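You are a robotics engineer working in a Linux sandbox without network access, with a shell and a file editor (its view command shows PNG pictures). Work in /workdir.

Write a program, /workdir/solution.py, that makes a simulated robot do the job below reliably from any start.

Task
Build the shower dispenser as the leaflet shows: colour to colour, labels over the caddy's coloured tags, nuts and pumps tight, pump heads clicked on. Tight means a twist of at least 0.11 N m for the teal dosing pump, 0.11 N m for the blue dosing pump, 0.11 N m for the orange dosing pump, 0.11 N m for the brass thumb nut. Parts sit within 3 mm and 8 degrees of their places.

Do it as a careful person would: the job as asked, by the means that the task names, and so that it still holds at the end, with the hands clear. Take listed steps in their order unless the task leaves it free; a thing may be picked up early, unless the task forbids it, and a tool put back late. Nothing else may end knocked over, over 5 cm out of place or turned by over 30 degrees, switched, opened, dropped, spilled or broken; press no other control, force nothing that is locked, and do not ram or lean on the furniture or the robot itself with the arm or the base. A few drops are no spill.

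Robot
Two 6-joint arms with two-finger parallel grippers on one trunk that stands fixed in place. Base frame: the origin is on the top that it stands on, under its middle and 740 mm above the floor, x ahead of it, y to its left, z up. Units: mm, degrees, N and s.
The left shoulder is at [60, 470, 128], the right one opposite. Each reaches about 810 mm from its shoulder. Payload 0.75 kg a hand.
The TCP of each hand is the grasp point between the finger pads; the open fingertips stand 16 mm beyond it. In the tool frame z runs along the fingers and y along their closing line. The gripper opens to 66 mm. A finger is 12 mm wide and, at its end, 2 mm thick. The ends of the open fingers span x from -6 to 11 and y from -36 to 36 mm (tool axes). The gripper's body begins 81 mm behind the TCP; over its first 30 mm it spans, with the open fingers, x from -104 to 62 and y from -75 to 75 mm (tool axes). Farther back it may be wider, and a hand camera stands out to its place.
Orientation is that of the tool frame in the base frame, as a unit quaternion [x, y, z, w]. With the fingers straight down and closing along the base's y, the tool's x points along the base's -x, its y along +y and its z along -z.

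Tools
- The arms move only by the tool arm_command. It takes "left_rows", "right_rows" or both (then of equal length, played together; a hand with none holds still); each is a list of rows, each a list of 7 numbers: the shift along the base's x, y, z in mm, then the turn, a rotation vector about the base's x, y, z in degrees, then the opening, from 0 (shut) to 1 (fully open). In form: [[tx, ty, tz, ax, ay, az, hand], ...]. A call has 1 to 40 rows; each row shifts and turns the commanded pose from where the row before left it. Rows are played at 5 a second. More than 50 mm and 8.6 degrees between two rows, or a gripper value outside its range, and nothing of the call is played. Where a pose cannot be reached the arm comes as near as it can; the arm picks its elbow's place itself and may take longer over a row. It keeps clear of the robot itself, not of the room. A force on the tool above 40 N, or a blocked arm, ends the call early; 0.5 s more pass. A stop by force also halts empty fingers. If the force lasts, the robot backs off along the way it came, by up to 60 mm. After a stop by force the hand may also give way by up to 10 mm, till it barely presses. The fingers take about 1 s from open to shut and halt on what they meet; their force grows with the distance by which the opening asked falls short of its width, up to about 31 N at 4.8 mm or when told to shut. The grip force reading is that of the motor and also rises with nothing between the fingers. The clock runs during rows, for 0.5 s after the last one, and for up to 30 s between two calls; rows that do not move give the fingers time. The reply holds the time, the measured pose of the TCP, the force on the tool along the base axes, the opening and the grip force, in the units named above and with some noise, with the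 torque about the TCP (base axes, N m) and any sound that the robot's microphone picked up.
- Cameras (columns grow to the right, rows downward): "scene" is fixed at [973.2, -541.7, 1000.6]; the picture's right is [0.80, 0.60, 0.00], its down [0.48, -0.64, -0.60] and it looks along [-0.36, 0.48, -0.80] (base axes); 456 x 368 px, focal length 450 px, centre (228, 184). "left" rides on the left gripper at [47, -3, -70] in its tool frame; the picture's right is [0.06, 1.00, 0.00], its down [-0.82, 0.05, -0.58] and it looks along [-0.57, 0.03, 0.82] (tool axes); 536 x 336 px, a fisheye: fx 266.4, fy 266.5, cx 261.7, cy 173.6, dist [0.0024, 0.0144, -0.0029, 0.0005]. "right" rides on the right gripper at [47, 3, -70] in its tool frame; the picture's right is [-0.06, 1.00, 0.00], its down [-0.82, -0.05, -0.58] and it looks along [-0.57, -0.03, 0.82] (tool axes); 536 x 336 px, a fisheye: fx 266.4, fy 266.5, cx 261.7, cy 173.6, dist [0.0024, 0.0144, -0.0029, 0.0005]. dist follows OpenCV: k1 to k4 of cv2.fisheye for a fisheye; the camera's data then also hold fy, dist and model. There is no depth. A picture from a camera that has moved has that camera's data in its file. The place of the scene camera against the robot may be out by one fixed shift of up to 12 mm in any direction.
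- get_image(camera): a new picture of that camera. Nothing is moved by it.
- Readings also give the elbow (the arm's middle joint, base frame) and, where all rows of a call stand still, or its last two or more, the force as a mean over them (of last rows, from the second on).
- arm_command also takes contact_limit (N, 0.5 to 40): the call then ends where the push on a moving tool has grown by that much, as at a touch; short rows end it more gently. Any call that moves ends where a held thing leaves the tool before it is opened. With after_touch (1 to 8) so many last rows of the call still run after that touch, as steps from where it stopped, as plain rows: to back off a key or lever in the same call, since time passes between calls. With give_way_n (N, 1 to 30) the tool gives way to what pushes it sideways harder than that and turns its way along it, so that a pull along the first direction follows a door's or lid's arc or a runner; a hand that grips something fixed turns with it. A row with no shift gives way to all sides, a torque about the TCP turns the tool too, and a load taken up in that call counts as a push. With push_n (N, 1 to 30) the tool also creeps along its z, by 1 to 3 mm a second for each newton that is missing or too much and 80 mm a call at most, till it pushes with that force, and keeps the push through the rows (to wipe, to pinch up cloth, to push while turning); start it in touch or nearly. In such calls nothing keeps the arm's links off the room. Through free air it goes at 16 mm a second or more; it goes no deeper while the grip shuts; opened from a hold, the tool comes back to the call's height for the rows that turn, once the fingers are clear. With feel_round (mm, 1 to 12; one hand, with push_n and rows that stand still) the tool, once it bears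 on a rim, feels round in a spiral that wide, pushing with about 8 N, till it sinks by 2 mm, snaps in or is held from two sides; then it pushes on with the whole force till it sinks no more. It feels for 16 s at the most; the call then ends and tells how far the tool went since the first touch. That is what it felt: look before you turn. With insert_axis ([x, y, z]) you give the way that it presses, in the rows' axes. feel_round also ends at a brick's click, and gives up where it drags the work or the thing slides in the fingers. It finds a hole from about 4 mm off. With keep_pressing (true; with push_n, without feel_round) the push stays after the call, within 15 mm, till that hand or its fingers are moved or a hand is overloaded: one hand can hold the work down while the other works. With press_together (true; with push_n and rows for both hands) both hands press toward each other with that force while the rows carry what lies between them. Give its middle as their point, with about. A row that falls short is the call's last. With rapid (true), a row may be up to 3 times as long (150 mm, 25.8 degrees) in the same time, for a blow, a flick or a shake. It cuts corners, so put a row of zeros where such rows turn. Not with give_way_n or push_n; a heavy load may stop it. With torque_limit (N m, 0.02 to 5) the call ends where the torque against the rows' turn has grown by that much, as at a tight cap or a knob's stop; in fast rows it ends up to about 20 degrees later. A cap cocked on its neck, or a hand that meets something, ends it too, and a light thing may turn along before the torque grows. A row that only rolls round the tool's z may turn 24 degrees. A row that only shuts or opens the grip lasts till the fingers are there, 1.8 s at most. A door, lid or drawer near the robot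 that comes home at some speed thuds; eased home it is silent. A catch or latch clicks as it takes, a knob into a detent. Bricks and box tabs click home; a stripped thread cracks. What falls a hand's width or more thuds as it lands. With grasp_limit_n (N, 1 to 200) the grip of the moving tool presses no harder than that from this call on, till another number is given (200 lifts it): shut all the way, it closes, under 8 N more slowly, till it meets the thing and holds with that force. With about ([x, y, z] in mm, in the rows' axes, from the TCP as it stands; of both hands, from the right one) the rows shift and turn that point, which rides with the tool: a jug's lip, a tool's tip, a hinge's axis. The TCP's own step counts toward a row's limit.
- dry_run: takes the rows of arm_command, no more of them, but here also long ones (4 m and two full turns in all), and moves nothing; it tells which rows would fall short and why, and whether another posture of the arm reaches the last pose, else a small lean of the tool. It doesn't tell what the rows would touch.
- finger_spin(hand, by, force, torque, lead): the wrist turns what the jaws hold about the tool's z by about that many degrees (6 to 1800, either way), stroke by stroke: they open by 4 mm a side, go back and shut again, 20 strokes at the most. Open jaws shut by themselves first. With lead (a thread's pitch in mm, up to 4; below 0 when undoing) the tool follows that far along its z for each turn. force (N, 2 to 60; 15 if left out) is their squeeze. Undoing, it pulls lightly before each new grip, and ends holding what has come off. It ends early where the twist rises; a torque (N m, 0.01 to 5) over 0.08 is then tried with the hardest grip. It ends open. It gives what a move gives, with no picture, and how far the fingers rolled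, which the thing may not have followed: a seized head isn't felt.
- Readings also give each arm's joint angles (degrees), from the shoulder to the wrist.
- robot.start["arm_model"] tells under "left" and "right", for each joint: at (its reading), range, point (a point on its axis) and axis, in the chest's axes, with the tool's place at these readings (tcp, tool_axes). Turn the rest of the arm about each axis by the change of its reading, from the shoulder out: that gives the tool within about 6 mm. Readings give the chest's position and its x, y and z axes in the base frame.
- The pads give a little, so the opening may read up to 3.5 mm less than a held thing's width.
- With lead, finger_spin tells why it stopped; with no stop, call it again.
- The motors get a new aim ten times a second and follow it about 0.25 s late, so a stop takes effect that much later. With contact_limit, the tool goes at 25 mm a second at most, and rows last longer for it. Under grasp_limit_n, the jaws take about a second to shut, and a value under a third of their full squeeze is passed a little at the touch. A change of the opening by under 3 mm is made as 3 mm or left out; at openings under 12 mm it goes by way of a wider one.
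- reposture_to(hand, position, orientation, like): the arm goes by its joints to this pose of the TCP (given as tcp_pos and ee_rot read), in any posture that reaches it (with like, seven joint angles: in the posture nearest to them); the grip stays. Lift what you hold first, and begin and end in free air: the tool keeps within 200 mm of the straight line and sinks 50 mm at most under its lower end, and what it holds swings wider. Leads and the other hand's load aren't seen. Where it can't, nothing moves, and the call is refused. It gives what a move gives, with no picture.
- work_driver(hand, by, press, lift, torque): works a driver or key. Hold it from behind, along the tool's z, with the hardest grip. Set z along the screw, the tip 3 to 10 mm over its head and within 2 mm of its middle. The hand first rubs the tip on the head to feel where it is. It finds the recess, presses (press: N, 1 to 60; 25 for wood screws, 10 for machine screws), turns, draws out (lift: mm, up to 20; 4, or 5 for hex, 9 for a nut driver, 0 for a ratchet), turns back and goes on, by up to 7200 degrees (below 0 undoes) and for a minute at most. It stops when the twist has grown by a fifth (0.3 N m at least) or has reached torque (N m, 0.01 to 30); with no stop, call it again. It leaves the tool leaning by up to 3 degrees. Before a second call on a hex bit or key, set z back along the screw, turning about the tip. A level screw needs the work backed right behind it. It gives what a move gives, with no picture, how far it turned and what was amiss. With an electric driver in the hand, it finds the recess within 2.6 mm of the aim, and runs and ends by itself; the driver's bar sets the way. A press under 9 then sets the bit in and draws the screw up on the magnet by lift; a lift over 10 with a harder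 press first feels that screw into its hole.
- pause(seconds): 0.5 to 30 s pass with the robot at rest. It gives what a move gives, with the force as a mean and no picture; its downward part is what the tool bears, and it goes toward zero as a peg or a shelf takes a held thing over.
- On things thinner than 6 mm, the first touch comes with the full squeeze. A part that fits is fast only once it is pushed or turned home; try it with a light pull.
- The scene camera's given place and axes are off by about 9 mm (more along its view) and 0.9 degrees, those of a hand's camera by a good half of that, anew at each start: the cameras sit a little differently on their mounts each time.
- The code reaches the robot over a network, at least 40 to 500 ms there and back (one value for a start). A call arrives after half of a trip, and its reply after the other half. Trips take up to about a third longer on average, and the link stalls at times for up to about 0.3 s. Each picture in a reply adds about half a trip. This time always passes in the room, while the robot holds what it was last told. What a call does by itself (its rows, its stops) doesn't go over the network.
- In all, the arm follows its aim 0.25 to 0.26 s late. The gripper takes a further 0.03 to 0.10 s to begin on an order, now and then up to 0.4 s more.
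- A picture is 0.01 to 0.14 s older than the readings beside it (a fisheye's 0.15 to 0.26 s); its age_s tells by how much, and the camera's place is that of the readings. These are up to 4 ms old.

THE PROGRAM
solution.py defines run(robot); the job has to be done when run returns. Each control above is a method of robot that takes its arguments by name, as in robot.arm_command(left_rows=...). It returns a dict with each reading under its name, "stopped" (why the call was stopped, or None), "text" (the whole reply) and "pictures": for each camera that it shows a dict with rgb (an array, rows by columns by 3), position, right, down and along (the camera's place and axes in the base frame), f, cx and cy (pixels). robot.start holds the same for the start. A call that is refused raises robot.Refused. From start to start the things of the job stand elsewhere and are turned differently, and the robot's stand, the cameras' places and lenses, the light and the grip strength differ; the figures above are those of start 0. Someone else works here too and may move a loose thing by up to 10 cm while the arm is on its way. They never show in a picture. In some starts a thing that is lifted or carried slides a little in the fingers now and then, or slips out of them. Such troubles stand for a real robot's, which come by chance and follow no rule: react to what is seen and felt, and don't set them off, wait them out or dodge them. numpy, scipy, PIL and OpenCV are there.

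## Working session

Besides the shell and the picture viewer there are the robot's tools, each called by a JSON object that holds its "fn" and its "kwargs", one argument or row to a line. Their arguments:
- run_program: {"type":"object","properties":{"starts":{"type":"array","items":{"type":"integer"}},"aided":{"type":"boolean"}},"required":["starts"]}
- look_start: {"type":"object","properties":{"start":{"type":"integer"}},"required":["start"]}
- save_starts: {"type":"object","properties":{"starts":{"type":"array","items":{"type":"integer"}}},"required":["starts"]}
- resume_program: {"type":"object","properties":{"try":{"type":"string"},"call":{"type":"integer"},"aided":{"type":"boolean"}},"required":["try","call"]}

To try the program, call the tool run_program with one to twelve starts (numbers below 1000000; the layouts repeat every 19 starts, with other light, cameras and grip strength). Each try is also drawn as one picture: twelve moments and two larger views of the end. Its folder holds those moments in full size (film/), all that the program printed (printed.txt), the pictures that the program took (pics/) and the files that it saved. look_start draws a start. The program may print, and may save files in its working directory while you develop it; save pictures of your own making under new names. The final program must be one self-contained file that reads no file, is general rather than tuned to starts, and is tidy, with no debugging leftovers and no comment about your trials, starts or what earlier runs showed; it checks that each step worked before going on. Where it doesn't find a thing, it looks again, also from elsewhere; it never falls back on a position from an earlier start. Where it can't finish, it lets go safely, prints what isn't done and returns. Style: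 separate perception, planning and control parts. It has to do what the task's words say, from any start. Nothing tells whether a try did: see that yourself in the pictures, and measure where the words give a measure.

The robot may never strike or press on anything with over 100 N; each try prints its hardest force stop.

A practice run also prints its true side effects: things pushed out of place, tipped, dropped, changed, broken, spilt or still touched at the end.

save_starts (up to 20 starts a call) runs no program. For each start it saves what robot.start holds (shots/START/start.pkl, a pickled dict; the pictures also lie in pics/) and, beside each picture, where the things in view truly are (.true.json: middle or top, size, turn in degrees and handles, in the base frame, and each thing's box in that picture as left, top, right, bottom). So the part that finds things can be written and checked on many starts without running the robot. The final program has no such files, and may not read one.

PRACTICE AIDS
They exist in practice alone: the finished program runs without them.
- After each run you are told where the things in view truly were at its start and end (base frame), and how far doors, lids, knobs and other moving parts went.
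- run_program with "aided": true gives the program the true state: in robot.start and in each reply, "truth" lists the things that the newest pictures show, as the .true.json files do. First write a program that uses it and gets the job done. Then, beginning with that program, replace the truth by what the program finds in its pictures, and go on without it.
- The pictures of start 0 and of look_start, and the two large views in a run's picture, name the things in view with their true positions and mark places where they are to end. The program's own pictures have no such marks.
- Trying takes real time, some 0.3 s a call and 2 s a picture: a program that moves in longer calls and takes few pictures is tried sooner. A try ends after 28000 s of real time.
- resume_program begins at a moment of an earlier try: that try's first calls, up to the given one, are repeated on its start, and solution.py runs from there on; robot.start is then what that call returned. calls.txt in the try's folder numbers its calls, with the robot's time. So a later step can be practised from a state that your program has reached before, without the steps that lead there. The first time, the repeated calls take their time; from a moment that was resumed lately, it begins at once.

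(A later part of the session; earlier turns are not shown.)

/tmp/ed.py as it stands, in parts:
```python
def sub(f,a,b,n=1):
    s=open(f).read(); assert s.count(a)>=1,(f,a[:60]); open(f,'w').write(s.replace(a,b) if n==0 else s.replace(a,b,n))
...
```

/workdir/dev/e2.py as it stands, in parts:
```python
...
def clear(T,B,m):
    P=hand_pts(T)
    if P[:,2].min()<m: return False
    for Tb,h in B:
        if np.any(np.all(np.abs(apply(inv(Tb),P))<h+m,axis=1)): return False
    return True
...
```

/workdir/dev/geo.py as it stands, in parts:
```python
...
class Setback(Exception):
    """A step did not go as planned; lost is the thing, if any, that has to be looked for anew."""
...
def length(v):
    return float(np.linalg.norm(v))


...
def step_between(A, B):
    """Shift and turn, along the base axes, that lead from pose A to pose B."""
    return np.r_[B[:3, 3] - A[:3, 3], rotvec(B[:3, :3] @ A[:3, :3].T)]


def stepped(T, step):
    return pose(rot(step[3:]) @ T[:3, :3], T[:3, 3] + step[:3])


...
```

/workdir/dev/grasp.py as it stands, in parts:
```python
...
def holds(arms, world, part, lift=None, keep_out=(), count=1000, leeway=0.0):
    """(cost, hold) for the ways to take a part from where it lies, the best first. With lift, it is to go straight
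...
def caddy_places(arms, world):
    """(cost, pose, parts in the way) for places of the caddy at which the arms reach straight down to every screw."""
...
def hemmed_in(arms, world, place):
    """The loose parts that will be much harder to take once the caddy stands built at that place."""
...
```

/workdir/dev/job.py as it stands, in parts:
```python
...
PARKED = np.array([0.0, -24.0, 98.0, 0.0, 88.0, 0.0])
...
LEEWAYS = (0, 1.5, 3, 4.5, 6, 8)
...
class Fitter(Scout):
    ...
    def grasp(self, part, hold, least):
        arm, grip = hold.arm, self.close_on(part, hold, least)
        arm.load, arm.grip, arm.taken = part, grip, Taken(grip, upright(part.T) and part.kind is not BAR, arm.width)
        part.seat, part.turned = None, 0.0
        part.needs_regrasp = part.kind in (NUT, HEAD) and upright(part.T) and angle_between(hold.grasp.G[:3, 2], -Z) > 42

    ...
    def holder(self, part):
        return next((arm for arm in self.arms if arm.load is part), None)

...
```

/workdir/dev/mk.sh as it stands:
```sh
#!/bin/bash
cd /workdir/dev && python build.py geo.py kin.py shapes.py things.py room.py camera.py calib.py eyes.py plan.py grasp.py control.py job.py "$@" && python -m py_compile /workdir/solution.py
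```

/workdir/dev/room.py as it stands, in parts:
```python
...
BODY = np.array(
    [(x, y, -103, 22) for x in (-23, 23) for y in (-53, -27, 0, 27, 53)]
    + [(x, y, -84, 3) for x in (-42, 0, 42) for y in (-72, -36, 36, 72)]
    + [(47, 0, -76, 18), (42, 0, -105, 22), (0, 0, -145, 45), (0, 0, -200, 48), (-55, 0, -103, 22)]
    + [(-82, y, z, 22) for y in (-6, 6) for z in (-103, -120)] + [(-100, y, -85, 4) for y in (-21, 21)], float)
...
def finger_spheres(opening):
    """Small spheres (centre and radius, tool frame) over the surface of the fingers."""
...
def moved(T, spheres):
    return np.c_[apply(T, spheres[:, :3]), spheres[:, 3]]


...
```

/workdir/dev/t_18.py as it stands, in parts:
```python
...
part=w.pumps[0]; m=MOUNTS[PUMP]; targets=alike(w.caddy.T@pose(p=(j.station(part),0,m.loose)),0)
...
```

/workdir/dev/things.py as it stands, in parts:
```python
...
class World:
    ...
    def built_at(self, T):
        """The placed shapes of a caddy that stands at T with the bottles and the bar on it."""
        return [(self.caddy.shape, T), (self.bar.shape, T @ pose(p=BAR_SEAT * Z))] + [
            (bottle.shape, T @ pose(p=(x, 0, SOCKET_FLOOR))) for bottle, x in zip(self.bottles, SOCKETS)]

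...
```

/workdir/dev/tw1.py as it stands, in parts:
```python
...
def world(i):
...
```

```bash
cd /workdir/dev && sed -n 283,540p job.py
```

```text
MOUNTS = {
    BOTTLE: Mount(SOCKET_FLOOR, SOCKET_FLOOR, 40, [Gate(19.3, ((10, 15.5), (-4, 4)), [0 * Z], 4.5, 2)]),
    BAR: Mount(BAR_SEAT, BAR_SEAT, 40, [Gate(20, ((9, 15.5), (-1, 9.5)), [x * X for x in SOCKETS[::2]], 4, 1.5)]),
    NUT: Mount(BAR_TOP + 6, BAR_TOP, 28, [Gate(6, ((-2.5, 3.0),), [0 * Z], 4.5, 0)]),
    PUMP: Mount(123, 117, 110, [Gate(93.2, ((58, 78),), [-TUBE_LENGTH * Z], 0, 0), Gate(7, ((-1.5, 3.5),), [0 * Z], 3.2, 0)]),
    HEAD: Mount(153, 147, 26, [Gate(2.4, (), [0 * Z], 2.5, 0)])}
PITCH = {NUT: 1.0, PUMP: 3.0}
# How far the hand may brush past other things to take a part; the next one counts only if there is no way at all.
LEEWAYS = (0, 1.5, 3, 4.5, 6, 8)
# The twist (N m) that a screw has to resist, and the most that the wrist's own friction adds to its reading.
TIGHT, WRIST_FRICTION = 0.13, 0.15
MOST_SWIVEL = 5.0


class Fitter(Scout):
    """Takes things, and puts them on the caddy."""

    def close_on(self, part, hold, least):
        """Comes to a part, looks at it once more, and grips it. Returns its pose in the tool's frame."""
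        arm, G = hold.arm, hold.grasp.G
        self.park(*[other for other in self.arms if other is not arm])
        arm.opening = hold.opening
        planned = part.T @ G
        self.travel(arm, arm.model.joints_for(backed(planned, STAND_OFF)))
        before = part.T  #D
        there = self.eyes.check(part, [self.eyes.take(arm)], least, 2.0 if part.kind is PUMP else 6.0)
        note("seen", part.name, arm.side, there, step_between(before, part.T), self.eyes.proof)  #D
        if not there:
            raise Setback(f"the {part.name} is not where it was", part)
        T = part.T @ G
        if length(step_between(planned, T)[3:]) > 90:
            raise Setback(f"the {part.name} lies the other way round")
        if max(reach_cost(arm, backed(T, back)) for back in (0, 30)) == NEVER:
            T = pose(planned[:3, :3], T[:3, 3])
        arm.line(backed(T, 30))
        arm.strain, part.handled = np.zeros(6), True
        arm.line(T, touch=25)
        miss = length(T[:3, 3] - arm.tool()[:3, 3])
        note("arrived", step_between(T, arm.tool()))  #D
        if miss > 7:
            raise Setback(f"something is in the way of the fingers at the {part.name}", part)
        if miss > 3:
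            arm.line(T, pace=8)
        across_it = T[:3, 1] * (T[:3, 1] @ (T[:3, 3] - arm.tool()[:3, 3]))
        arm.settle(pose(T[:3, :3], arm.tool()[:3, 3] + across_it), tolerance=1.0, rounds=0)
        # The closing fingers centre and align the part between them, and leave the rest of their miss as it is.
        grip = twist(untwist(inv(arm.tool()) @ part.T @ G) * (1, 0, 1, 0, 1, 0)) @ inv(G)
        arm.set_fingers(0)
        note("gripped", step_between(T, arm.tool()), arm.width, hold.grasp.width)  #D
        if not max(hold.grasp.width - (3.4 if part.kind is NUT else 5), 1) < arm.width < hold.grasp.width + 3:
            arm.set_fingers(hold.opening)
            raise Setback(f"the fingers missed the {part.name}", part)
        return grip

    def grasp(self, part, hold, least):
        arm, grip = hold.arm, self.close_on(part, hold, least)
        arm.load, arm.grip, arm.taken = part, grip, Taken(grip, upright(part.T) and part.kind is not BAR, arm.width)
        part.seat, part.turned = None, 0.0
        part.needs_regrasp = part.kind in (NUT, HEAD) and upright(part.T) and angle_between(hold.grasp.G[:3, 2], -Z) > 42

    def pick(self, part, hold):
        self.grasp(part, hold, 0.18 if part.setbacks else 0.35 if part.proof > 0.5 else 0.25)
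        T = hold.arm.tool()
        hold.arm.line(*[shifted(T, shift) for shift in hold.way_out])
        self.watch_load(hold.arm)

    def watch_load(self, arm, trust=1.0):
        """Sees how the load lies in the fingers now, and returns the picture."""
        part, view = arm.load, self.eyes.take(arm)
        if arm.width < 1:
            raise Setback(f"the {part.name} has slipped out of the fingers")
        before = arm.grip  #D
        seen = self.eyes.check_load(arm, view, trust)
        part.needs_regrasp |= not seen and abs(arm.width - arm.taken.width) > 2
        change = np.r_[apply(arm.grip, arm.load.kind.heart) - apply(before, arm.load.kind.heart), untwist(arm.grip @ inv(before))[3:]]  #D
        if not seen or np.abs(change).max() > 2: note("load", seen, change, self.eyes.proof, arm.width)  #D
        return view

    def release(self, arm):
        """Opens the fingers as far as there is room, and draws them back."""
        part, width = arm.load, arm.width + 1.5
        arm.relax()
        part.T, arm.load = arm.tool() @ arm.grip, None
        arm.set_fingers(access(arm, Room(self.world.placed(part)), arm.tool(), width)[1] or width + 9)
        self.withdraw(arm)

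    def withdraw(self, arm):
        """Draws the hand back along its fingers, as far as the arm can."""
        for back in (STAND_OFF, 40, 25, 12):
            if arm.reaches(backed(arm.tool(), back)):
                arm.line(backed(arm.tool(), back))
                break
        arm.strain = np.zeros(6)

    def drag_caddy(self, place):
        world, caddy = self.world, self.world.caddy
        _, plan = plan_transfer(world, caddy, holds(self.arms, world, caddy, 0), [place], 0)
        if plan is None:
            raise Setback("there is no way to take hold of the caddy")
        arm = plan[0].arm
        self.grasp(caddy, plan[0], 0.3)
        for gain in (1.0, 0.45, 0.5, 0.6, 0.7):
            step = step_between(arm.tool() @ arm.grip, place) * (1, 1, 0, 0, 0, 1)
            note("drag", step)  #D
            if length(step) < 5:
                break
            arm.line(stepped(arm.tool() @ arm.grip, gain * step) @ inv(arm.grip), pace=8)
        self.release(arm)
        world.put_caddy(levelled(caddy.T))
        self.follow_caddy([self.eyes.take(arm)])
        note("caddy at", step_between(place, caddy.T), self.eyes.proof)  #D

    def put_down(self, arm):
        """Sets what a hand holds down on a free part of the table: so that it rests or, failing that, as it hangs."""
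        part = arm.load
        lowest = max(apply(arm.grip, part.shape.points)[:, 2].max(), FINGERTIP[2] + 2)
        hanging = Rest(ry(180) @ arm.grip[:3, :3], lowest + 1 - apply(arm.grip, part.kind.heart)[2], 360, 1)
        for rest in part.kind.rests + [hanging]:
            places = free_places(self.world, part, rest, [])
            plan = places and plan_transfer(self.world, part, self.choices(part), places, SET_DOWN_RISE)[1]
            if plan:
                return self.set_aside(part, *plan)
        raise Setback(f"there is no place to set the {part.name} down")

    def holder(self, part):
        return next((arm for arm in self.arms if arm.load is part), None)

    def lift_needed(self, part):
        """How far a part has to go straight up to come free of the caddy; None if it is not down on it."""
        mount, local = MOUNTS[part.kind], inv(self.world.caddy.T) @ part.T
        lift = mount.loose + mount.rise - local[2, 3]
        on_it = abs(local[0, 3]) < 130 and abs(local[1, 3]) < 15 and local[2, 2] > 0.9 and 10 < lift < mount.rise + 12
        return lift if on_it else None

    def choices(self, part):
        """The ways to take a part or, if it is held, the one in which it is."""
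        arm = self.holder(part)
        if arm:
            return [(0, Hold(arm, Grasp(inv(arm.grip), arm.width + 1.5), 0, []))]
        found = (holds(self.arms, self.world, part, self.lift_needed(part), leeway=leeway) for leeway in LEEWAYS)
        return next(filter(None, found), [])

    def set_aside(self, part, hold, place):
        arm = hold.arm
        if arm.load is None:
            self.pick(part, hold)
        self.travel(arm, arm.model.joints_for(shifted(place, SET_DOWN_RISE * Z) @ inv(arm.grip)))
        self.watch_load(arm)
        arm.line(shifted(place, -Z) @ inv(arm.grip), touch=15)
        note("set down", step_between(place, arm.tool() @ arm.grip))  #D
        self.release(arm)
        part.T = place
        if not self.eyes.check(part, [self.eyes.take(arm)]):
            raise Setback(f"the {part.name} did not stay where it was put", part)
        note("lies", step_between(place, part.T), self.eyes.proof)  #D

    def bring(self, part, seat, rise):
        """Takes a part to that height over its seat, by way of the table if it needs another grasp. Returns the
        arm, and the part's place in the caddy's frame."""
        world = self.world
        for _ in range(6):
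            arm, choices, targets = self.holder(part), self.choices(part), alike(world.caddy.T @ pose(p=seat), part.kind.period)
            cost, plan = plan_transfer(world, part, choices, targets, rise)
            cost += 1000 if arm and part.needs_regrasp else 0
            staged, staging = NEVER, None
            if cost > (70 if arm else 35):
                staged, staging = plan_staging(self.arms, world, part, choices, targets, rise, [])
            if min(cost, staged) == NEVER and choices and not arm:
                staged, staging = plan_detour(self.arms, world, part, choices)
            note("plan", part.name, len(choices), cost, staged, plan and (plan[0].arm.side, plan[0].grasp.width, plan[0].grasp.G[:3, 2]), staging and (staging[0].arm.side, staging[0].grasp.width, staging[1][:2, 3]))  #D
            if staged + 12 < cost:
                self.set_aside(part, *staging)
            elif arm and cost >= 1000:
                self.put_down(arm)
            elif plan is None:
                break
            elif arm:
                self.travel(arm, arm.model.joints_for(shifted(plan[1], rise * Z) @ inv(arm.grip)))
                return arm, inv(world.caddy.T) @ plan[1]
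            else:
                self.pick(part, plan[0])
        raise Setback(f"there is no way to take the {part.name} to its place", None if self.holder(part) else part)

    def sight_caddy(self, arm, local, gate, attempt):
        """Goes to where the hand's camera sees the gate past the load, and finds the caddy from there."""
        world, view = self.world, self.watch_load(arm)
        over = shifted(world.caddy.T @ local, (gate.mouth + 16) * Z) @ inv(arm.grip)
        choices = collections.deque(lookouts(arm, world, view, over, apply(local, gate.tips) + gate.mouth * Z))
        choices.rotate(-attempt)
        views = []
        for stands in choices:
            for stand in stands:
                arm.line(stand)
                views.append(self.watch_load(arm))
            before = world.caddy.T  #D
            seen = self.eyes.check_caddy(views)
            note("lookout", stand[:3, 3] - over[:3, 3], seen, step_between(before, world.caddy.T), self.eyes.proof)  #D
            if seen:
                return
        if not arm.load.setbacks:
            raise Setback("the caddy does not show past the hand")

    def lower(self, arm, target, height):
        """Takes the load straight down, or up, to that height over its place."""
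        arm.shift((target[2, 3] + height - (arm.tool() @ arm.grip)[2, 3]) * Z, pace=6)

    def is_below(self, arm, target, tips, height):
        """Whether these points of the load have come down to that height over their places."""
        self.watch_load(arm, 1.35)
        off = apply(arm.load.T, tips) - apply(target, tips)
        note("below?", off[:, 2], height, off[:, :2], arm.force[2], tru(self, arm.load))  #D
        return off[:, 2].max() < height and np.abs(off[:, :2]).max() < max(9, 0.7 * arm.load.kind.bulk)

    def stir(self, arm, target, gate, depth):
        arm.relax()
        arm.stir(target @ inv(arm.grip), apply(arm.grip, np.mean(gate.tips, 0)), depth, gate.stir, gate.swing)

    def sinks(self, arm, target, gate, aim, passed):
        """Takes the load down by one stage, stirring it if it catches. Tells whether it has got there."""
        self.lower(arm, target, aim)
        if self.is_below(arm, target, gate.tips, passed):
            return True
        if gate.stir:
            self.stir(arm, target, gate, np.clip(arm.load.T[2, 3] - target[2, 3] - aim, 4, 11))
        return gate.stir and self.is_below(arm, target, gate.tips, passed)

    def wedge(self, arm, target, gate, passed):
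        """Stirs a head on its stem and, once it is down to that height, pushes it no harder than the fingers can hold
        it. Tells whether it got there."""
        self.lower(arm, target, -1)
        for wider in (0, 1):
            self.stir(arm, target, gate._replace(stir=gate.stir + wider), 5)
            note("stirred", step_between(target, arm.tool() @ arm.grip), tru(self, arm.load))  #D
            if (arm.tool() @ arm.grip)[2, 3] < target[2, 3] + passed:
                arm.push(12, 7, arm.grip[:3, 3])
                note("wedged", tru(self, arm.load))  #D
                return True
        return False

    def enter(self, arm, local, gate, threaded):
        """Takes the load down through a gate. Where it catches, it is lifted and aimed anew, a little to one side. A part
        that is threaded through an earlier gate cannot fall off, and may in the end be left to settle by itself."""
        part, span = arm.load, max(50, arm.load.shape.radius)
        for attempt in range(4):
            if not threaded:
                self.sight_caddy(arm, local, gate, attempt)
            target, point = self.world.caddy.T @ local, apply(arm.grip, np.mean(gate.tips, 0))
            aside = 1.2 * rz(120 * attempt + 60 * part.setbacks) @ X * (attempt > 1)
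            high, middle, low = (shifted(target, aside + (gate.mouth + up) * Z) @ inv(arm.grip) for up in (19, 12, 6))
            arm.line(*([high] if arm.reaches(high) else []), middle, pace=8)
            arm.settle(middle, point, 1.5, span)
            if gate.stir:
                self.lower(arm, target, gate.mouth + 6)
                arm.settle(low, point, span=span, rounds=0)
                note("settled", arm.tries, step_between(low @ arm.grip, arm.tool() @ arm.grip), tru(self, arm.load))  #D
            if part.kind is HEAD:
                through = self.wedge(arm, target, gate, 1 + 0.6 * attempt)
            else:
```

```bash
cd /workdir/dev && sed -n 1,260p grasp.py
```

```text
from plan import *
# ======================================================================================
# Planning: grasps and places
# ======================================================================================

STAND_OFF, SET_DOWN_RISE = 55.0, 25.0

# The tool's pose in the part's frame, and the part's width there.
Grasp = collections.namedtuple("Grasp", "G width")
# Who takes a part and how, the opening to come with, and the shifts that draw it clear.
Hold = collections.namedtuple("Hold", "arm grasp opening way_out")


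def backed(T, distance):
    return T @ pose(p=-distance * Z)


def grasps(kind, T, floor):
    """(cost, grasp) for the ways in which the fingers can hold a part that lies at T."""
    floor += 0.6 if kind is BAR else 2.5
    for grip in kind.grips:
        tool = T @ grip.G
        tilt, roll = math.degrees(math.acos(np.clip(-tool[2, 2], -1, 1))), math.degrees(math.asin(min(abs(tool[2, 1]), 1)))
        if tilt > 75 or roll > 35:
            continue
        back = 0.0
        for frame, lowest, opening in ((grip.G, grip.lowest, grip.width), (tool, floor, grip.width + 9)):
            fingers = moved(frame, finger_spheres(round(opening)))
            back = max(back, (lowest - (fingers[:, 2] - fingers[:, 3]).min()) / max(-frame[2, 2], 0.05))
        if back <= 11:
            yield grip.cost + (tilt / 20) ** 2 + (roll / 10) ** 2 + (back / 6) ** 3, Grasp(backed(grip.G, back), grip.width)


def access(arm, room, T, width):
    """The cost of coming to a grasp, or leaving it, along the fingers, and the opening to do it with."""
    def tightness(opening):
        q = arm.model.rough_joints(T)
        if room.arm_gap(arm.side, q, T, opening) < 0.3:
            return NEVER, opening
        gap = min(room.hand_gap(shifted(backed(T, back), 5 * Z), opening) for back in (0, 15, 35, STAND_OFF))
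        return (NEVER if gap < 2 else 3 * max(0.0, min(6.5, (opening - width) / 2 - 1) - gap)), opening

    extra = 0.5 * reach_cost(arm, backed(T, STAND_OFF))
    return cheapest([(extra + cost, min(width + margin, FULL_OPENING)) for cost, margin in ((0, 16), (6, 9))], tightness)


def way_out(arm, room, T, grasp, shape):
    """The cost of drawing a grasped part clear of its surroundings till it can go straight up, and the shifts."""
    load = moved(inv(grasp.G), shape_spheres(shape))

    @functools.lru_cache(None)
    def gap(*shift):
        return min(room.hand_gap(shifted(T, shift), grasp.width),
                   room.gap(moved(shifted(T, shift), load)) - max(room.leeway - 1.5, 0))

    def scraping(way):
        corners, start, gone = [np.zeros(3), *way, way[-1] + 100 * Z], gap(0, 0, 0), 0.0
        for a, b in zip(corners, corners[1:]):
            count = 1 + int(length(b - a) / 10)
            for shift in np.linspace(a, b, count + 1)[1:]:
                gone += length(b - a) / count
                if gap(*shift) < min(start + 0.15 * gone, 5) - 1:
                    return NEVER, way
        return 0.5 * max(reach_cost(arm, shifted(T, shift)) for shift in way), way

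    behind = azimuth(-T[:3, 2]) if T[2, 2] > -0.98 else azimuth(SHOULDER[arm.side] - T[:3, 3])
    ways = [(0, [22 * Z])]
    for far, turn, (up, slant) in itertools.product((35, 52, 70, 110), (0, -40, 40, -90, 90), ((22, 0), (8, 0), (20, 8))):
        ways.append((4 + far / 15 + abs(turn) / 30 + 20 / up + slant / 4,
                     [up * Z + aside * rz(behind + turn) @ X for aside in (slant, far)]))
    return cheapest(ways, scraping)


def best_target(arm, world, part, grasp, targets, rise):
    """The cost of the best of some target poses for a part that is held like this and let down from that
    height, and that pose. It cannot be stood on a finger."""
    if upright(targets[0]) and abs(grasp.G[2, 1]) > 0.9:
        return NEVER, None
    room, eye = Room(world.placed(part)), grasp.G @ arm.model.mount()
    ahead = apply(inv(eye), -rise * Z)
    blind = 40 * bool(upright(targets[0]) and abs(ahead[1]) > 0.62 * ahead[2])
    blind += max(0.0, 42 - np.abs(eye[:2, 3]).max()) / 3 if part.kind is BOTTLE else 0
    blind += 150 * bool(part.kind is PUMP and upright(targets[0]) and grasp.width < 15)

    def crowding(T):
        tool = T @ grasp.G
        cost = access(arm, room, tool, grasp.width)[0]
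        if cost < NEVER:
            gap = min(room.hand_gap(shifted(tool, up * Z), grasp.width) for up in np.linspace(10, rise, 4))
            cost += NEVER if gap < 3 else 2 * max(0.0, 10 - gap)
        return cost, T

    tools = np.array(targets) @ grasp.G
    return cheapest(zip(blind + reach_cost(arm, tools) + 0.5 * reach_cost(arm, pose(p=rise * Z) @ tools), targets), crowding)


def holds(arms, world, part, lift=None, keep_out=(), count=1000, leeway=0.0):
    """(cost, hold) for the ways to take a part from where it lies, the best first. With lift, it is to go straight
    up by that much."""
    around, with_part = (Room([*placed, *keep_out], leeway=leeway) for placed in (world.placed(part), world.placed()))

    def taking(option):
        arm, grasp = option
        coming, opening = access(arm, with_part, part.T @ grasp.G, grasp.width)
        if lift is None and coming < NEVER:
            leaving, way = way_out(arm, around, part.T @ grasp.G, grasp, part.shape)
        else:
            leaving, way = 0.5 * reach_cost(arm, shifted(part.T @ grasp.G, (lift or 0) * Z)), [(lift or 0) * Z]
        return coming + leaving, Hold(arm, grasp, opening, way)

    return ranked([(cost + reach_cost(arm, part.T @ grasp.G), (arm, grasp))
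                   for cost, grasp in grasps(part.kind, part.T, world.floor(part.heart())) for arm in arms], taking, count)


def plan_transfer(world, part, choices, targets, rise):
    """The best of some holds for taking a part to one of the targets, as (cost, (hold, target))."""
    def placing(hold):
        cost, target = best_target(hold.arm, world, part, hold.grasp, targets, rise)
        return cost, (hold, target)

    return cheapest(choices, placing)


def free_places(world, part, rest, keep_out):
    """Poses in which a part can rest like this on the bare table, well clear of everything and, if it may roll, of the
    table's ends."""
    room, spheres = Room(world.placed(part) + keep_out, -NEVER), shape_spheres(part.shape)
    far = 405 if part.tumbled and abs(rest.turn[2, 2]) < 0.9 else 540
    poses = (world.resting(part.kind, rest, (x, y), heading) for x in range(300, 601, 50)
             for y in range(-far, far + 1, 45) if room.gap(np.array([(x, y, 10, 25.0)])) > 20 for heading in range(0, 360, 30))
    return [T for T in poses if room.gap(moved(T, spheres)) > 20 and apply(T, spheres[:, :3])[:, 0].max() < 650]


def distinct(options, key):
    """Of some (cost, option) pairs, the cheapest for each value of key(option)."""
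    return list({key(option): (cost, option) for cost, option in sorted(options, key=lambda pair: -pair[0])}.values())


def plan_staging(arms, world, part, choices, targets, rise, keep_out, rest=None):
    """The best way to set a part down on the table, so that it can be taken on from there to one of the targets
    with another grasp, as (cost, (hold, resting pose))."""
    places = np.array(free_places(world, part, rest or part.kind.rests[0], keep_out))

    def attitude(option):
        return option[0].side, option[1].width, *np.round(5 * (places[0] @ option[1].G)[2, :3])

    def placing(option):
        return best_target(option[0], world, part, option[1], targets, rise)[0], option

    def least(options):
        return np.min([np.full(len(places), NEVER)] + [cost + reach_cost(o[0], places @ o[1].G) for cost, o in options], axis=0)

    def both_ways(k):
        room = Room(world.placed(part) + keep_out + [(part.shape, places[k])])
        onward = cheapest([(cost + reach_cost(arm, places[k] @ grasp.G), (arm, room, places[k] @ grasp.G, grasp.width))
                           for cost, (arm, grasp) in seconds], lambda option: access(*option))[0]
        cost, plan = plan_transfer(world, part, firsts, [places[k]], SET_DOWN_RISE) if onward < NEVER else (NEVER, None)
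        return cost + onward - bound[k], plan

    options = [(cost, (arm, grasp)) for cost, grasp in grasps(part.kind, places[0], 0) for arm in arms]
    firsts = distinct(choices, attitude)
    seconds = distinct(ranked(options if part.kind.period else distinct(options, attitude), placing), attitude)
    bound = least(firsts) + least(seconds)
    far = np.linalg.norm(places[:, :2, 3] - part.T[:2, 3], axis=1)
    return cheapest(sorted(zip(bound + far / 60, range(len(places))))[:80], both_ways)


def plan_detour(arms, world, part, choices):
    """For a part that has fallen awkwardly: the best way to set it down as it lies, or on another side, so that it can
    be staged from there, as (cost, (hold, resting pose)). One that is upside down is first tipped over on to its side."""
    as_it_lies = Rest(part.T[:3, :3], part.heart()[2] - world.floor(part.heart()), 360, 1)
    if part.T[2, 2] < -0.7:
        tipped = free_places(world, part, Rest(ry(-105) @ rz(90), part.kind.bulk + 3.5, 360, 1), [])
        direct = plan_transfer(world, part, choices, tipped, SET_DOWN_RISE)
        some = [rolled for T in tipped[::5] for rolled in alike(T, part.kind.period)]
        return direct if direct[1] else plan_staging(arms, world, part, choices, some, SET_DOWN_RISE, [], as_it_lies)
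    stages = free_places(world, part, part.kind.rests[0], [])[::5]
    return min((plan_staging(arms, world, part, choices, stages, SET_DOWN_RISE, [], rest)
                for rest in [as_it_lies] + part.kind.rests[1:]), key=lambda plan: plan[0])


def alike(T, period):
    """The poses that serve as well as T."""
    return [T @ pose(rz(turn)) for turn in range(0, 360, period or 15)]


def screwing_pose(point, heading):
    return pose(rz(heading) @ ry(180), point)


def screwing_cost(arm, point):
    """The cost of holding the tool straight down at a point, and a little over it."""
    heading = azimuth(point - SHOULDER[arm.side])
    return sum(reach_cost(arm, screwing_pose(point + up * Z, heading)) for up in (0, 18))


def footprint_gaps(T, things):
    """How far each thing is from the footprint of the caddy at T."""
    base = Shape(5)
    base.boxes = np.array([[0, 0, 0, 133, 39.5, 400, 0]])
    room = Room([(base, T)])
    return [room.distances(apply(t.T, t.shape.points)).min() for t in things]


def working_cost(arms, T):
    """The cost of reaching straight down to every screw and, less needful, to the pump heads, with the caddy at T."""
    def cost(x, height):
        return min(screwing_cost(arm, apply(T, (x, 0, height))) for arm in arms)

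    return sum(cost(x, NECK_TOP + 8) for x in SOCKETS + STUDS) + sum(min(cost(x, NECK_TOP + 45), 40) / 2 for x in SOCKETS)


def caddy_places(arms, world):
    """(cost, pose, parts in the way) for places of the caddy at which the arms reach straight down to every screw."""
    fixed = [t for t in [world.leaflet] + world.trays if t.T is not None]
    loose = [t for t in world.things(world.caddy, *fixed) if t.seat is None]
    here, yaw, places = world.caddy.T, azimuth(world.caddy.T[:, 0]), []
    parts_side = np.sign(np.mean([t.T[1, 3] for t in world.pumps + world.heads if t.T is not None]))
    square = 90 + 180 * round((yaw - 90) / 180)
    for x, y, turn in itertools.product(range(330, 451, 8), range(-64, 65, 8), (0, -8, 8, -16, 16)):
        T = pose(rz(square + turn), (x, y, 0))
        cost = working_cost(arms, T)
        if cost < NEVER:
            gaps = footprint_gaps(T, fixed)
            cost += sum(NEVER if gap < 8 else max(0, 25 - gap) for gap in gaps)
        if cost < NEVER:
            way = [stepped(here, s * step_between(here, T)) for s in (0.33, 0.66)]
            on_the_way = np.min([footprint_gaps(P, fixed + loose) for P in way], axis=0)
            blocking = [t for t, passing, near in zip(loose, on_the_way[len(fixed):], footprint_gaps(T, loose))
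                        if passing < 12 or near < 30]
            if on_the_way[:len(fixed)].min(initial=NEVER) > 6:
                cost += 12 * len(blocking) - 0.35 * min(parts_side * y, 36) + 0.15 * abs(square + turn - yaw)
                places.append((cost, T, blocking))
    return sorted(places, key=lambda place: place[0])


def hemmed_in(arms, world, place):
    """The loose parts that will be much harder to take once the caddy stands built at that place."""
    def cost(part, keep_out):
        return min([cost for cost, _ in holds(arms, world, part, None, keep_out, 1)], default=NEVER)

    near = [part for part in world.pumps + world.heads + world.nuts
            if part.T is not None and part.seat is None and footprint_gaps(place, [part])[0] < 150]
    return [part for part in near if cost(part, world.built_at(place)) > cost(part, ()) + 20]
```

```bash
cd /workdir/dev && cat room.py; cat t_18.py
```

```text
from things import *
# ======================================================================================
# Clearance
# ======================================================================================

BODY = np.array(
    [(x, y, -103, 22) for x in (-23, 23) for y in (-53, -27, 0, 27, 53)]
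    + [(x, y, -84, 3) for x in (-42, 0, 42) for y in (-72, -36, 36, 72)]
    + [(47, 0, -76, 18), (42, 0, -105, 22), (0, 0, -145, 45), (0, 0, -200, 48), (-55, 0, -103, 22)]
    + [(-82, y, z, 22) for y in (-6, 6) for z in (-103, -120)] + [(-100, y, -85, 4) for y in (-21, 21)], float)


@functools.lru_cache(None)
def finger_spheres(opening):
    """Small spheres (centre and radius, tool frame) over the surface of the fingers."""
    spheres = []
    for z in (15.5, 10, 4, -4, -14, -26, -40, -55, -70):
        x0, x1, y0, y1 = (np.interp(-z, -FINGER[:, 0], FINGER[:, k]) for k in (1, 2, 3, 4))
        radius = np.interp(z, (-70, 0, 16), (4, 1, 0.5))
        spheres += [(x, sign * (opening / 2 + y), z, radius) for sign in (-1, 1) for x in np.linspace(x0 - 1, x1 + 1, 3)
                    for y in (y0 + radius, y1)]
    return np.array(spheres)


@functools.lru_cache(None)
def shape_spheres(shape):
    _, first = np.unique(np.round(shape.points / 9), axis=0, return_index=True)
    return np.c_[shape.points[first], np.ones(len(first))]


def moved(T, spheres):
    return np.c_[apply(T, spheres[:, :3]), spheres[:, 3]]


class Room:
    """The table and some placed shapes, to keep clear of, or to brush by no more than the leeway."""

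    FAR = 25.0

    def __init__(self, placed, table=0.0, leeway=0.0):
        boxes = np.array([box for shape, _ in placed for box in shape.boxes]).reshape(-1, 7)
        frames = np.array([T for shape, T in placed for _ in shape.boxes]).reshape(-1, 4, 4)
        self.axes = frames[:, :3, :3]
        self.centres = (self.axes @ boxes[:, :3, None])[..., 0] + frames[:, :3, 3]
        self.half, self.corner, self.table, self.leeway = boxes[:, 3:6], boxes[:, 6:], table, leeway

    def distances(self, points, near=slice(None)):
        """Distance of each point (columns) from each box (rows)."""
        out = np.abs((points - self.centres[near, None]) @ self.axes[near]) - self.half[near, None]
        corner = self.corner[near]
        a, b = out[..., 0] + corner, out[..., 1] + corner
        flat = np.hypot(np.maximum(a, 0), np.maximum(b, 0)) + np.minimum(np.maximum(a, b), 0) - corner
        return np.hypot(np.maximum(flat, 0), np.maximum(out[..., 2], 0)) + np.minimum(np.maximum(flat, out[..., 2]), 0)

    def gap(self, spheres):
        points, radii = spheres[:, :3], spheres[:, 3]
        middle = points.mean(0)
        near = self.distances(middle[None])[:, 0] < (np.linalg.norm(points - middle, axis=1) + radii).max() + self.FAR
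        least = min(self.FAR, (points[:, 2] - radii).min() - self.table)
        return self.leeway + (min(least, (self.distances(points, near) - radii).min()) if near.any() else least)

    def hand_gap(self, T, opening):
        return min(self.gap(moved(T, finger_spheres(round(opening)))), self.gap(moved(T, BODY)) - 3)

    def upper_arm_gap(self, side, q):
        """Clearance of the upper arm and the elbow, for joint angles or a stack of them."""
        points = upper_arm(side, q)
        nearest = self.distances(points.reshape(-1, 3)).min(0, initial=NEVER)
        return (nearest.reshape(points.shape[:-1]) - (30, 30, 40)).min(-1)

    def arm_gap(self, side, q, T, opening):
        """Clearance of the whole arm from the room, and of the hand from the forearm."""
        elbow, wrist = chain(side, q)[2][2:4]
        forearm = np.c_[np.linspace(wrist, elbow, 7), np.full(7, 42.0)]
        block = np.linalg.norm(forearm[1:, :3] - apply(T, (-82, 0, -120)), axis=1).min() - 60
        return min(self.hand_gap(T, opening), self.gap(forearm), self.upper_arm_gap(side, q), block)
from usurvey import *
j=usurvey('049_start1018'); w=j.world
w.put_caddy(pose(rz(83),(349,28,0))); w.socket=dict(zip(COLOURS,SOCKETS))
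for p in w.bottles+[w.bar]+w.nuts: w.seat(p,(j.station(p),0,MOUNTS[p.kind].home))
for a in j.arms: a.q=PARKED.copy(); a.width=a.opening=66
part=w.pumps[0]; m=MOUNTS[PUMP]; targets=alike(w.caddy.T@pose(p=(j.station(part),0,m.loose)),0)
print('heart',part.heart(),'tip',apply(part.T,-86*Z))
if __name__=='__main__':
  for lee in LEEWAYS:
    t=time.time(); ch=holds(j.arms,w,part,None,leeway=lee); print('leeway',lee,len(ch),round(time.time()-t,1))
    for c,h in ch[:6]:
        T=part.T@h.grasp.G; print('   ',round(c),h.arm.side,h.grasp.width,h.opening,T[:3,3],'z',T[:3,2].round(2).tolist(),'x',T[:3,0].round(2).tolist(),h.way_out,h.arm.model.rough_joints(T))
    if ch:
        c,p=plan_transfer(w,part,ch,targets,m.rise); s,st=plan_staging(j.arms,w,part,ch,targets,m.rise,[]); print('  direct',c,'staged',s)
        for pl in (p,st):
            if pl:
                h=pl[0]; T=part.T@h.grasp.G; h.arm.opening=h.opening; way=route(h.arm,Room(w.placed()),h.arm.model.joints_for(backed(T,STAND_OFF))); print('  chosen',T[:3,3],T[:3,2])
                for q in way: print('     ',q,h.arm.model.tool(q)[:3,3],round(Room(w.placed()).arm_gap(h.arm.side,q,h.arm.model.tool(q),h.opening),1))
        if len(ch)>8: break
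```

```bash
cd /workdir/dev && grep -n "def cheapest" -A14 *.py | grep -v "^old" | head -40; grep -n "def ranked" -A16 plan.py geo.py | head -24; grep -n "class Thing" -A22 things.py; cat truthlib.py; grep -n "def " devlib.py; grep -n -i "rack" things.py shapes.py; ls ../shots | head -50 | tr '\n' ' '
```

```text
plan.py:30:def cheapest(options, surcharge):
plan.py-31-    return (ranked(options, surcharge, 1) or [(NEVER, None)])[0]
plan.py-32-
plan.py-33-
plan.py-34-def rises(arm, q):
plan.py-35-    """Ways up from a posture, as (cost, waypoints): straight, leaning the tool outward or drawing it in where the arm
plan.py-36-    runs out of reach; after a step to one side; or from the shoulder alone."""
plan.py-37-    T, ways = arm.model.tool(q), [(0, [q])]
plan.py-38-    outward = unit((T[:3, 3] - SHOULDER[arm.side]) * (1, 1, 0))
plan.py-39-    for give in (np.r_[0, 0, 0, 3 * np.cross(outward, Z)], np.r_[-10 * outward, 0, 0, 0]):
plan.py-40-        way, given = [q], 0
plan.py-41-        for height in range(30, 241, 30):
plan.py-42-            for given in range(given, 16):
plan.py-43-                higher = arm.model.rough_joints(stepped(shifted(T, height * Z), given * give))
plan.py-44-                if within_limits(higher, 2) and higher[2] > min(q[2], 32) - 3:
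plan.py:17:def ranked(options, surcharge, count=1000):
plan.py-18-    """The best few of some (cost, option) pairs, as (cost, detail), once surcharge(option), which is dear to work
plan.py-19-    out, has added its (cost, detail) to them."""
plan.py-20-    best = []
plan.py-21-    for cost, option in sorted(options, key=lambda pair: pair[0]):
plan.py-22-        if cost >= (best[-1][0] if len(best) == count else NEVER):
plan.py-23-            break
plan.py-24-        extra, detail = surcharge(option)
plan.py-25-        if cost + extra < NEVER:
plan.py-26-            best = sorted(best + [(cost + extra, detail)], key=lambda pair: pair[0])[:count]
plan.py-27-    return best
plan.py-28-
plan.py-29-
plan.py-30-def cheapest(options, surcharge):
plan.py-31-    return (ranked(options, surcharge, 1) or [(NEVER, None)])[0]
plan.py-32-
plan.py-33-
189:class Thing:
190-    """A thing and where it was last seen (T). A nut or head that got lost after it was handled may lie any way up
191-    (tumbled). Once a thing is fitted: where it sits in the caddy's frame (seat), how it is turned there (swivel), how
192-    far it has been screwed down (turned), and whether it is tight or has clicked on (fast)."""
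193-
194-    def __init__(self, name, kind, paint=None):
195-        self.name, self.kind, self.paint, self.shape = name, kind, paint, kind.build(paint)
196-        self.T = self.seat = None
197-        self.proof, self.seen = 0.0, []
198-        self.label_read = self.handled = self.tumbled = self.needs_regrasp = self.fast = self.done = False
199-        self.swivel, self.turned, self.setbacks = 0.0, 0.0, 0
200-
201-    def heart(self):
202-        return apply(self.T, self.kind.heart)
203-
204-
205-class World:
206-    def __init__(self):
207-        self.caddy, self.leaflet = Thing("caddy", CADDY), Thing("leaflet", LEAFLET)
208-        self.trays = [Thing("parts tray", PARTS_TRAY), Thing("bottle tray", BOTTLE_TRAY)]
209-        self.bottles = [Thing(f"{c} bottle", BOTTLE, c) for c in COLOURS]
210-        self.bar = Thing("locking bar", BAR, "metal")
211-        self.nuts = [Thing(f"{which} nut", NUT, "brass") for which in ("first", "second")]
import json, pickle
def start_truth(i):
    D={}
    for c in ('scene','left','right'):
        for x in json.load(open(f'/workdir/shots/{i}/pics/000_{c}.true.json'))['things']:
            D[(x['name'],tuple(x['centre']))]=x
    t=list(D.values()); names={x['name']:x for x in t}
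    import numpy as np
    if 'pump parts tray' not in names:
        n=[x for x in t if 'nut' in x['name']]; c=np.mean([x['centre'] for x in n],0); y=np.radians(n[0]['yaw'])
        t.append(dict(name='pump parts tray',centre=[c[0]-75*np.sin(y),c[1]+75*np.cos(y),49],size=[240,270,97],yaw=n[0]['yaw'],tilt=0))
    if 'pump bottle tray' not in names:
        b=names['locking bar']; y=np.radians(b['yaw']-90)
        t.append(dict(name='pump bottle tray',centre=[b['centre'][0]+70*np.cos(y),b['centre'][1]+70*np.sin(y),8],size=[240,280,16],yaw=b['yaw']-90,tilt=0))
    return t
2:def allcalls(d): return [c for f in sorted(glob.glob(f'/workdir/runs/{d}/calls*.pkl')) for c in pickle.load(open(f,'rb'))]
8:def overlay(view,items,box=None,sc=3,gamma=.8):
18:def around(view,sh,T,m=10):
21:def zoom(v,sh,T,w=330,h=260,extra=(),m=10):
25:def rundir(tag): return sorted(glob.glob(f'/workdir/runs/{tag}'))[0]
26:def load_views(d,upto=None):
36:def centre(th):
38:def error(th,truth):
44:def replay(d,ck):
55:def raw(v,sc=1,box=None): return crop(v.rgb,box or (0,0,v.width,v.height),sc,False,.8)
57:def session(d):
61:    def at(n,j=None):
70:def pics(C,a,b): return [(n,C[n][1]['camera']) for n in range(a,min(b+1,len(C))) if C[n][0]=='get_image']
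76:    def __init__(s,C): s.C=C; s.n=0; s.start=C[0][2]
77:    def __getattr__(s,name):
79:        def call(**kw):
84:def first_survey(run):
things.py:77:def tray_shape(depth, rack):
things.py:84:        if rack:
things.py:86:    if rack:
things.py:137:UNDER_RACK, FROM_BELOW = range(-60, -34, 5), range(120, 241, 10)
things.py:173:           across(10, 25.6, ALL_ROUND, 2.5) + across(13, 25.6, ALL_ROUND, 2.5, 15, leans=UNDER_RACK)
things.py:183:            + across(14, 23, BESIDE_NOZZLE + [48, 132, 228, 312], 3, 15, leans=UNDER_RACK)
0 1 10 1018 109 11 12 13 131 14 15 153 16 17 175 18 19 197 2 21 219 241 263 285 3 307 329 351 38 4 43 5 57 6 65 7 76 8 87 9 
```

```bash
cd /workdir/dev && sed -n 75,92p things.py; grep -l "start_truth" *.py | xargs ls -lt | head -5; cat $(grep -l "start_truth" t*.py | xargs ls -t | head -1)
```

```text
def tray_shape(depth, rack):
    s, width, rim = Shape(10), 237.0, 4.0
    s.prism(rectangle(width, depth, 10), 0, 12.7, "grey", solid=False)
    s.prism(rectangle(width, depth), 0, TRAY_FLOOR, None)
    for sign in (-1, 1):
        s.prism(rectangle(width, rim, 0, (0, sign * (depth - rim) / 2)), 0, 13, None)
        s.prism(rectangle(rim, depth, 0, (sign * (width - rim) / 2, 0)), 0, 13, None)
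        if rack:
            s.prism(rectangle(rim, 40, 0, (sign * 98, 95)), 0, 93, None)
    if rack:
        s.prism(rectangle(200, 40, 0, (0, 95)), 93, 97, "grey")
    return s.done()


def leaflet_shape(_):
    s, width, foot, top = Shape(12), 427.0, np.array([-93.0, 0.0]), np.array([57.0, 266.0])
-rw-r--r-- 1 agent agent 5662 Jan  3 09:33 devlib.py
-rw-r--r-- 1 agent agent  809 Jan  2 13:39 tw1.py
-rw-r--r-- 1 agent agent  957 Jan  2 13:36 tp5.py
-rw-r--r-- 1 agent agent  549 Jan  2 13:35 tb4.py
-rw-r--r-- 1 agent agent  522 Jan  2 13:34 tp4.py
from cache1 import *
def world(i):
    j,V=calibrated(i); w,e=j.world,j.eyes; f=f'/tmp/c/w{i}.pkl'; A=[w.caddy,w.leaflet]+w.trays+w.parts
    if os.path.exists(f):
        for t,T in zip(A,pickle.load(open(f,'rb'))): t.T=T
    else:
        e.find([w.leaflet],V,[(190,0)],160); e.find([w.trays[0]],V,[(510,320)],130); e.find([w.trays[1]],V,[(510,-320)],130)
        e.find(w.bottles,V); e.find([w.bar],V,[(510,-400)],110); e.find(w.pumps+w.heads+w.nuts,V)
        print(i,[len(e.read_label(b,V)) for b in w.bottles],[round(wrap(azimuth(b.T[:,0])-[t for t in start_truth(i) if t['name']==NAMES[b.name]][0]['yaw'])) for b in w.bottles]); e.read_tags(V); print('  ',w.socket)
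        pickle.dump([t.T for t in A],open(f,'wb'))
    return j,V
if __name__=='__main__':
    for i in map(int,sys.argv[1:]): world(i)
```

```bash
cd /workdir/dev && cat > e_x.py <<'EOF'
from ed import sub
sub('room.py','''        return min(self.gap(moved(T, finger_spheres(round(opening)))), self.gap(moved(T, BODY)) - 3)
''','''        """Clearance of the hand. A large leeway counts in full only for the fingers' ends."""
        fingers = finger_spheres(round(opening))
        gap = min(self.gap(moved(T, fingers)), self.gap(moved(T, BODY)) - 3)
        if self.leeway > 3:
            gap = min(gap, self.gap(moved(T, fingers[fingers[:, 2] < -20])) + 3 - self.leeway)
        return gap
''',1)
sub('grasp.py','max(room.leeway - 1.5, 0))','max(room.leeway - 3, 0))',1)
sub('things.py','''        self.proof, self.seen = 0.0, []
''','''        self.proof, self.seen, self.reached_for = 0.0, [], []
''',1)
sub('things.py','''    """A thing and where it was last seen (T). A nut or head that got lost after it was handled may lie any way up
    (tumbled). Once a thing is fitted: where it sits in the caddy's frame (seat), how it is turned there (swivel), how
    far it has been screwed down (turned), and whether it is tight or has clicked on (fast)."""''',
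'''    """A thing, where it was last seen (T), and the tool's poses with which it has been reached for in vain. A nut or head
    that got lost after it was handled may lie any way up (tumbled). Once a thing is fitted: where it sits in the caddy's
    frame (seat), how it is turned there (swivel), how far it has been screwed down (turned), and whether it is tight or
    has clicked on (fast)."""''',1)
sub('job.py','''        planned = part.T @ G
''','''        planned = part.T @ G
        part.reached_for.append(planned)
''',1)
sub('job.py','''            raise Setback(f"the fingers missed the {part.name}", part)
        return grip
''','''            raise Setback(f"the fingers missed the {part.name}", part)
        part.reached_for.clear()
        return grip
''',1)
sub('job.py','''        """The ways to take a part or, if it is held, the one in which it is."""
        arm = self.holder(part)
''','''        """The ways to take a part or, if it is held, the one in which it is. Those like one that has failed cost more."""
        def failures(hold):
            return sum(length(step_between(T, part.T @ hold.grasp.G)) < 20 for T in part.reached_for)

        arm = self.holder(part)
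''',1)
sub('job.py','''        return next(filter(None, found), [])
''','''        return [(cost + 10 * failures(hold) ** 3, hold) for cost, hold in next(filter(None, found), [])]
''',1)
EOF
python e_x.py && ./mk.sh spy.py >/dev/null 2>&1; ls /tmp/c/ | tr '\n' ' '; timeout 200 python t_18.py 2>&1 | cut -c1-220 | head -40
```

```text
0.pkl 1.pkl 10.pkl 11.pkl 12.pkl 13.pkl 14.pkl 15.pkl 16.pkl 17.pkl 18.pkl 2.pkl 3.pkl 4.pkl 5.pkl 6.pkl 7.pkl 8.pkl 9.pkl T0.pkl T11.pkl T14.pkl T2.pkl T5.pkl T8.pkl w0.pkl w1.pkl w10.pkl w11.pkl w12.pkl w13.pkl w14.pkl w15.pkl w16.pkl w17.pkl w18.pkl w2.pkl w3.pkl w4.pkl w5.pkl w6.pkl w7.pkl w8.pkl w9.pkl heart [423.9 284.   22.2] tip [389.9 195.3  24. ]
leeway 0 3 0.9
    101 left 18.6 27.6 [406.3 291.4  37.9] z [0.79, -0.32, -0.52] x [-0.49, 0.17, -0.85] [array([-7.4,  3. , 20. ]), array([-48.3,  19.2,  20. ])] [ 32.6   7.8 148.3  13.6 -33.7  -8.3]
    103 left 18.6 34.6 [405.3 291.8  36.5] z [0.83, -0.33, -0.46] x [-0.44, 0.15, -0.89] [array([-7.4,  2.9, 20. ]), array([-48.4,  19.1,  20. ])] [ 33.   10.6 150.   12.3 -42.   -6.3]
    106 left 18.6 27.6 [404.4 292.1  35.1] z [0.85, -0.34, -0.4] x [-0.38, 0.13, -0.92] [array([-7.4,  2.9, 20. ]), array([-48.4,  19. ,  20. ])] [ 33.5  13.8 151.2  11.5 -50.4  -4.8]
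  direct inf staged 129.2600399128795
  chosen [406.3 291.4  37.9] [ 0.8 -0.3 -0.5]
      [ 36.  -17.3 157.2  23.7 -27.8 -17.4] [363.4 308.4 127.4] 22.0
      [ 35.6 -12.6 156.4  24.1 -25.6 -17.7] [363.5 308.3  97.4] 19.6
      [ 35.3  -5.9 156.8  20.4 -29.1 -13.5] [362.6 308.8  66.5] 22.0
leeway 1.5 3 1.0
    99 left 18.6 34.6 [405.3 291.8  36.5] z [0.83, -0.33, -0.46] x [-0.44, 0.15, -0.89] [array([-7.4,  2.9, 20. ]), array([-48.4,  19.1,  20. ])] [ 33.   10.6 150.   12.3 -42.   -6.3]
    100 left 18.6 34.6 [406.3 291.4  37.9] z [0.79, -0.32, -0.52] x [-0.49, 0.17, -0.85] [array([-7.4,  3. , 20. ]), array([-48.3,  19.2,  20. ])] [ 32.6   7.8 148.3  13.6 -33.7  -8.3]
    102 left 18.6 34.6 [404.4 292.1  35.1] z [0.85, -0.34, -0.4] x [-0.38, 0.13, -0.92] [array([-7.4,  2.9, 20. ]), array([-48.4,  19. ,  20. ])] [ 33.5  13.8 151.2  11.5 -50.4  -4.8]
  direct inf staged 128.71475587785665
  chosen [406.3 291.4  37.9] [ 0.8 -0.3 -0.5]
      [ 36.  -17.3 157.2  23.7 -27.8 -17.4] [363.4 308.4 127.4] 22.0
      [ 35.6 -12.6 156.4  24.1 -25.6 -17.7] [363.5 308.3  97.4] 18.3
      [ 35.3  -5.9 156.8  20.4 -29.1 -13.5] [362.6 308.8  66.5] 22.0
leeway 3 4 1.1
    95 left 18.6 34.6 [405.3 291.8  36.5] z [0.83, -0.33, -0.46] x [-0.44, 0.15, -0.89] [array([ 0.,  0., 22.]), array([-48.4,  19.1,  22. ])] [ 33.   10.6 150.   12.3 -42.   -6.3]
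    96 left 18.6 34.6 [406.3 291.4  37.9] z [0.79, -0.32, -0.52] x [-0.49, 0.17, -0.85] [array([-7.4,  3. , 20. ]), array([-48.3,  19.2,  20. ])] [ 32.6   7.8 148.3  13.6 -33.7  -8.3]
    98 left 18.6 34.6 [404.4 292.1  35.1] z [0.85, -0.34, -0.4] x [-0.38, 0.13, -0.92] [array([ 0.,  0., 22.]), array([-48.4,  19. ,  22. ])] [ 33.5  13.8 151.2  11.5 -50.4  -4.8]
    100 left 18.6 27.6 [407.4 291.1  39.2] z [0.76, -0.3, -0.58] x [-0.55, 0.19, -0.82] [array([-7.4,  3. , 20. ]), array([-48.3,  19.3,  20. ])] [ 32.1   5.7 146.3  15.7 -25.8 -11. ]
  direct inf staged 124.21475587785665
  chosen [406.3 291.4  37.9] [ 0.8 -0.3 -0.5]
      [ 36.  -17.3 157.2  23.7 -27.8 -17.4] [363.4 308.4 127.4] 22.0
      [ 35.6 -12.6 156.4  24.1 -25.6 -17.7] [363.5 308.3  97.4] 18.3
      [ 35.3  -5.9 156.8  20.4 -29.1 -13.5] [362.6 308.8  66.5] 22.0
leeway 4.5 4 1.4
    95 left 18.6 34.6 [405.3 291.8  36.5] z [0.83, -0.33, -0.46] x [-0.44, 0.15, -0.89] [array([ 0.,  0., 22.]), array([-48.4,  19.1,  22. ])] [ 33.   10.6 150.   12.3 -42.   -6.3]
    96 left 18.6 34.6 [406.3 291.4  37.9] z [0.79, -0.32, -0.52] x [-0.49, 0.17, -0.85] [array([-7.4,  3. , 20. ]), array([-48.3,  19.2,  20. ])] [ 32.6   7.8 148.3  13.6 -33.7  -8.3]
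    98 left 18.6 34.6 [404.4 292.1  35.1] z [0.85, -0.34, -0.4] x [-0.38, 0.13, -0.92] [array([ 0.,  0., 22.]), array([-48.4,  19. ,  22. ])] [ 33.5  13.8 151.2  11.5 -50.4  -4.8]
    100 left 18.6 27.6 [407.4 291.1  39.2] z [0.76, -0.3, -0.58] x [-0.55, 0.19, -0.82] [array([-7.4,  3. , 20. ]), array([-48.3,  19.3,  20. ])] [ 32.1   5.7 146.3  15.7 -25.8 -11. ]
  direct inf staged 124.21475587785665
  chosen [406.3 291.4  37.9] [ 0.8 -0.3 -0.5]
      [ 36.  -17.3 157.2  23.7 -27.8 -17.4] [363.4 308.4 127.4] 22.0
      [ 35.6 -12.6 156.4  24.1 -25.6 -17.7] [363.5 308.3  97.4] 18.3
      [ 35.3  -5.9 156.8  20.4 -29.1 -13.5] [362.6 308.8  66.5] 22.0
leeway 6 4 1.4
```

```bash
cd /workdir/dev && cat > t_19.py <<'EOF'
from tw1 import *
rng=np.random.default_rng(1)
for i in map(int,sys.argv[1:]):
    j,V=world(i); w=j.world
    for a in j.arms: a.q=PARKED.copy(); a.width=a.opening=66
    for t in w.parts: t.reached_for=[]; t.tumbled=False
    pl=caddy_places(j.arms,w)[0]; hem=hemmed_in(j.arms,w,pl[1])+pl[2]
    out=[]
    for part in w.pumps+w.heads+w.nuts:
        T0,Y0=part.T.copy(),w.trays[0].T.copy(); res=[]
        keep=() if part in hem else w.built_at(pl[1])
        for k in range(5):
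            part.T=stepped(T0,rng.normal(0,1,6)*(1.2,1.2,0,0,0,0.8)); w.trays[0].T=stepped(Y0,rng.normal(0,1,6)*(1.5,1.5,0,0,0,0.4))
            for lee in LEEWAYS:
                h=holds(j.arms,w,part,None,keep,1,lee)
                if h: break
            res.append((lee,round(h[0][0])) if h else None)
        part.T,w.trays[0].T=T0,Y0
        if any(r is None or r[0]>0 or r[1]>60 for r in res): out.append((part.name,res))
    print(i,out,flush=True)
EOF
(timeout 280 python t_19.py 0 2 4 6 8 10 12 14 16 18 > /tmp/a.txt 2>&1 &) ; timeout 280 python t_19.py 11 1 3 5 7 9 13 15 17 > /tmp/b.txt 2>&1; sleep 8; cat /tmp/a.txt /tmp/b.txt | cut -c1-400
```

```text
0 []
2 []
4 []
6 []
8 [('teal pump', [(0, 39), None, None, None, None])]
10 []
12 []
14 []
16 []
11 [('teal pump', [(0, 101), (0, 101), (0, 97), (0, 100), (0, 100)])]
1 []
3 []
5 []
7 []
9 []
13 []
15 []
17 []
```

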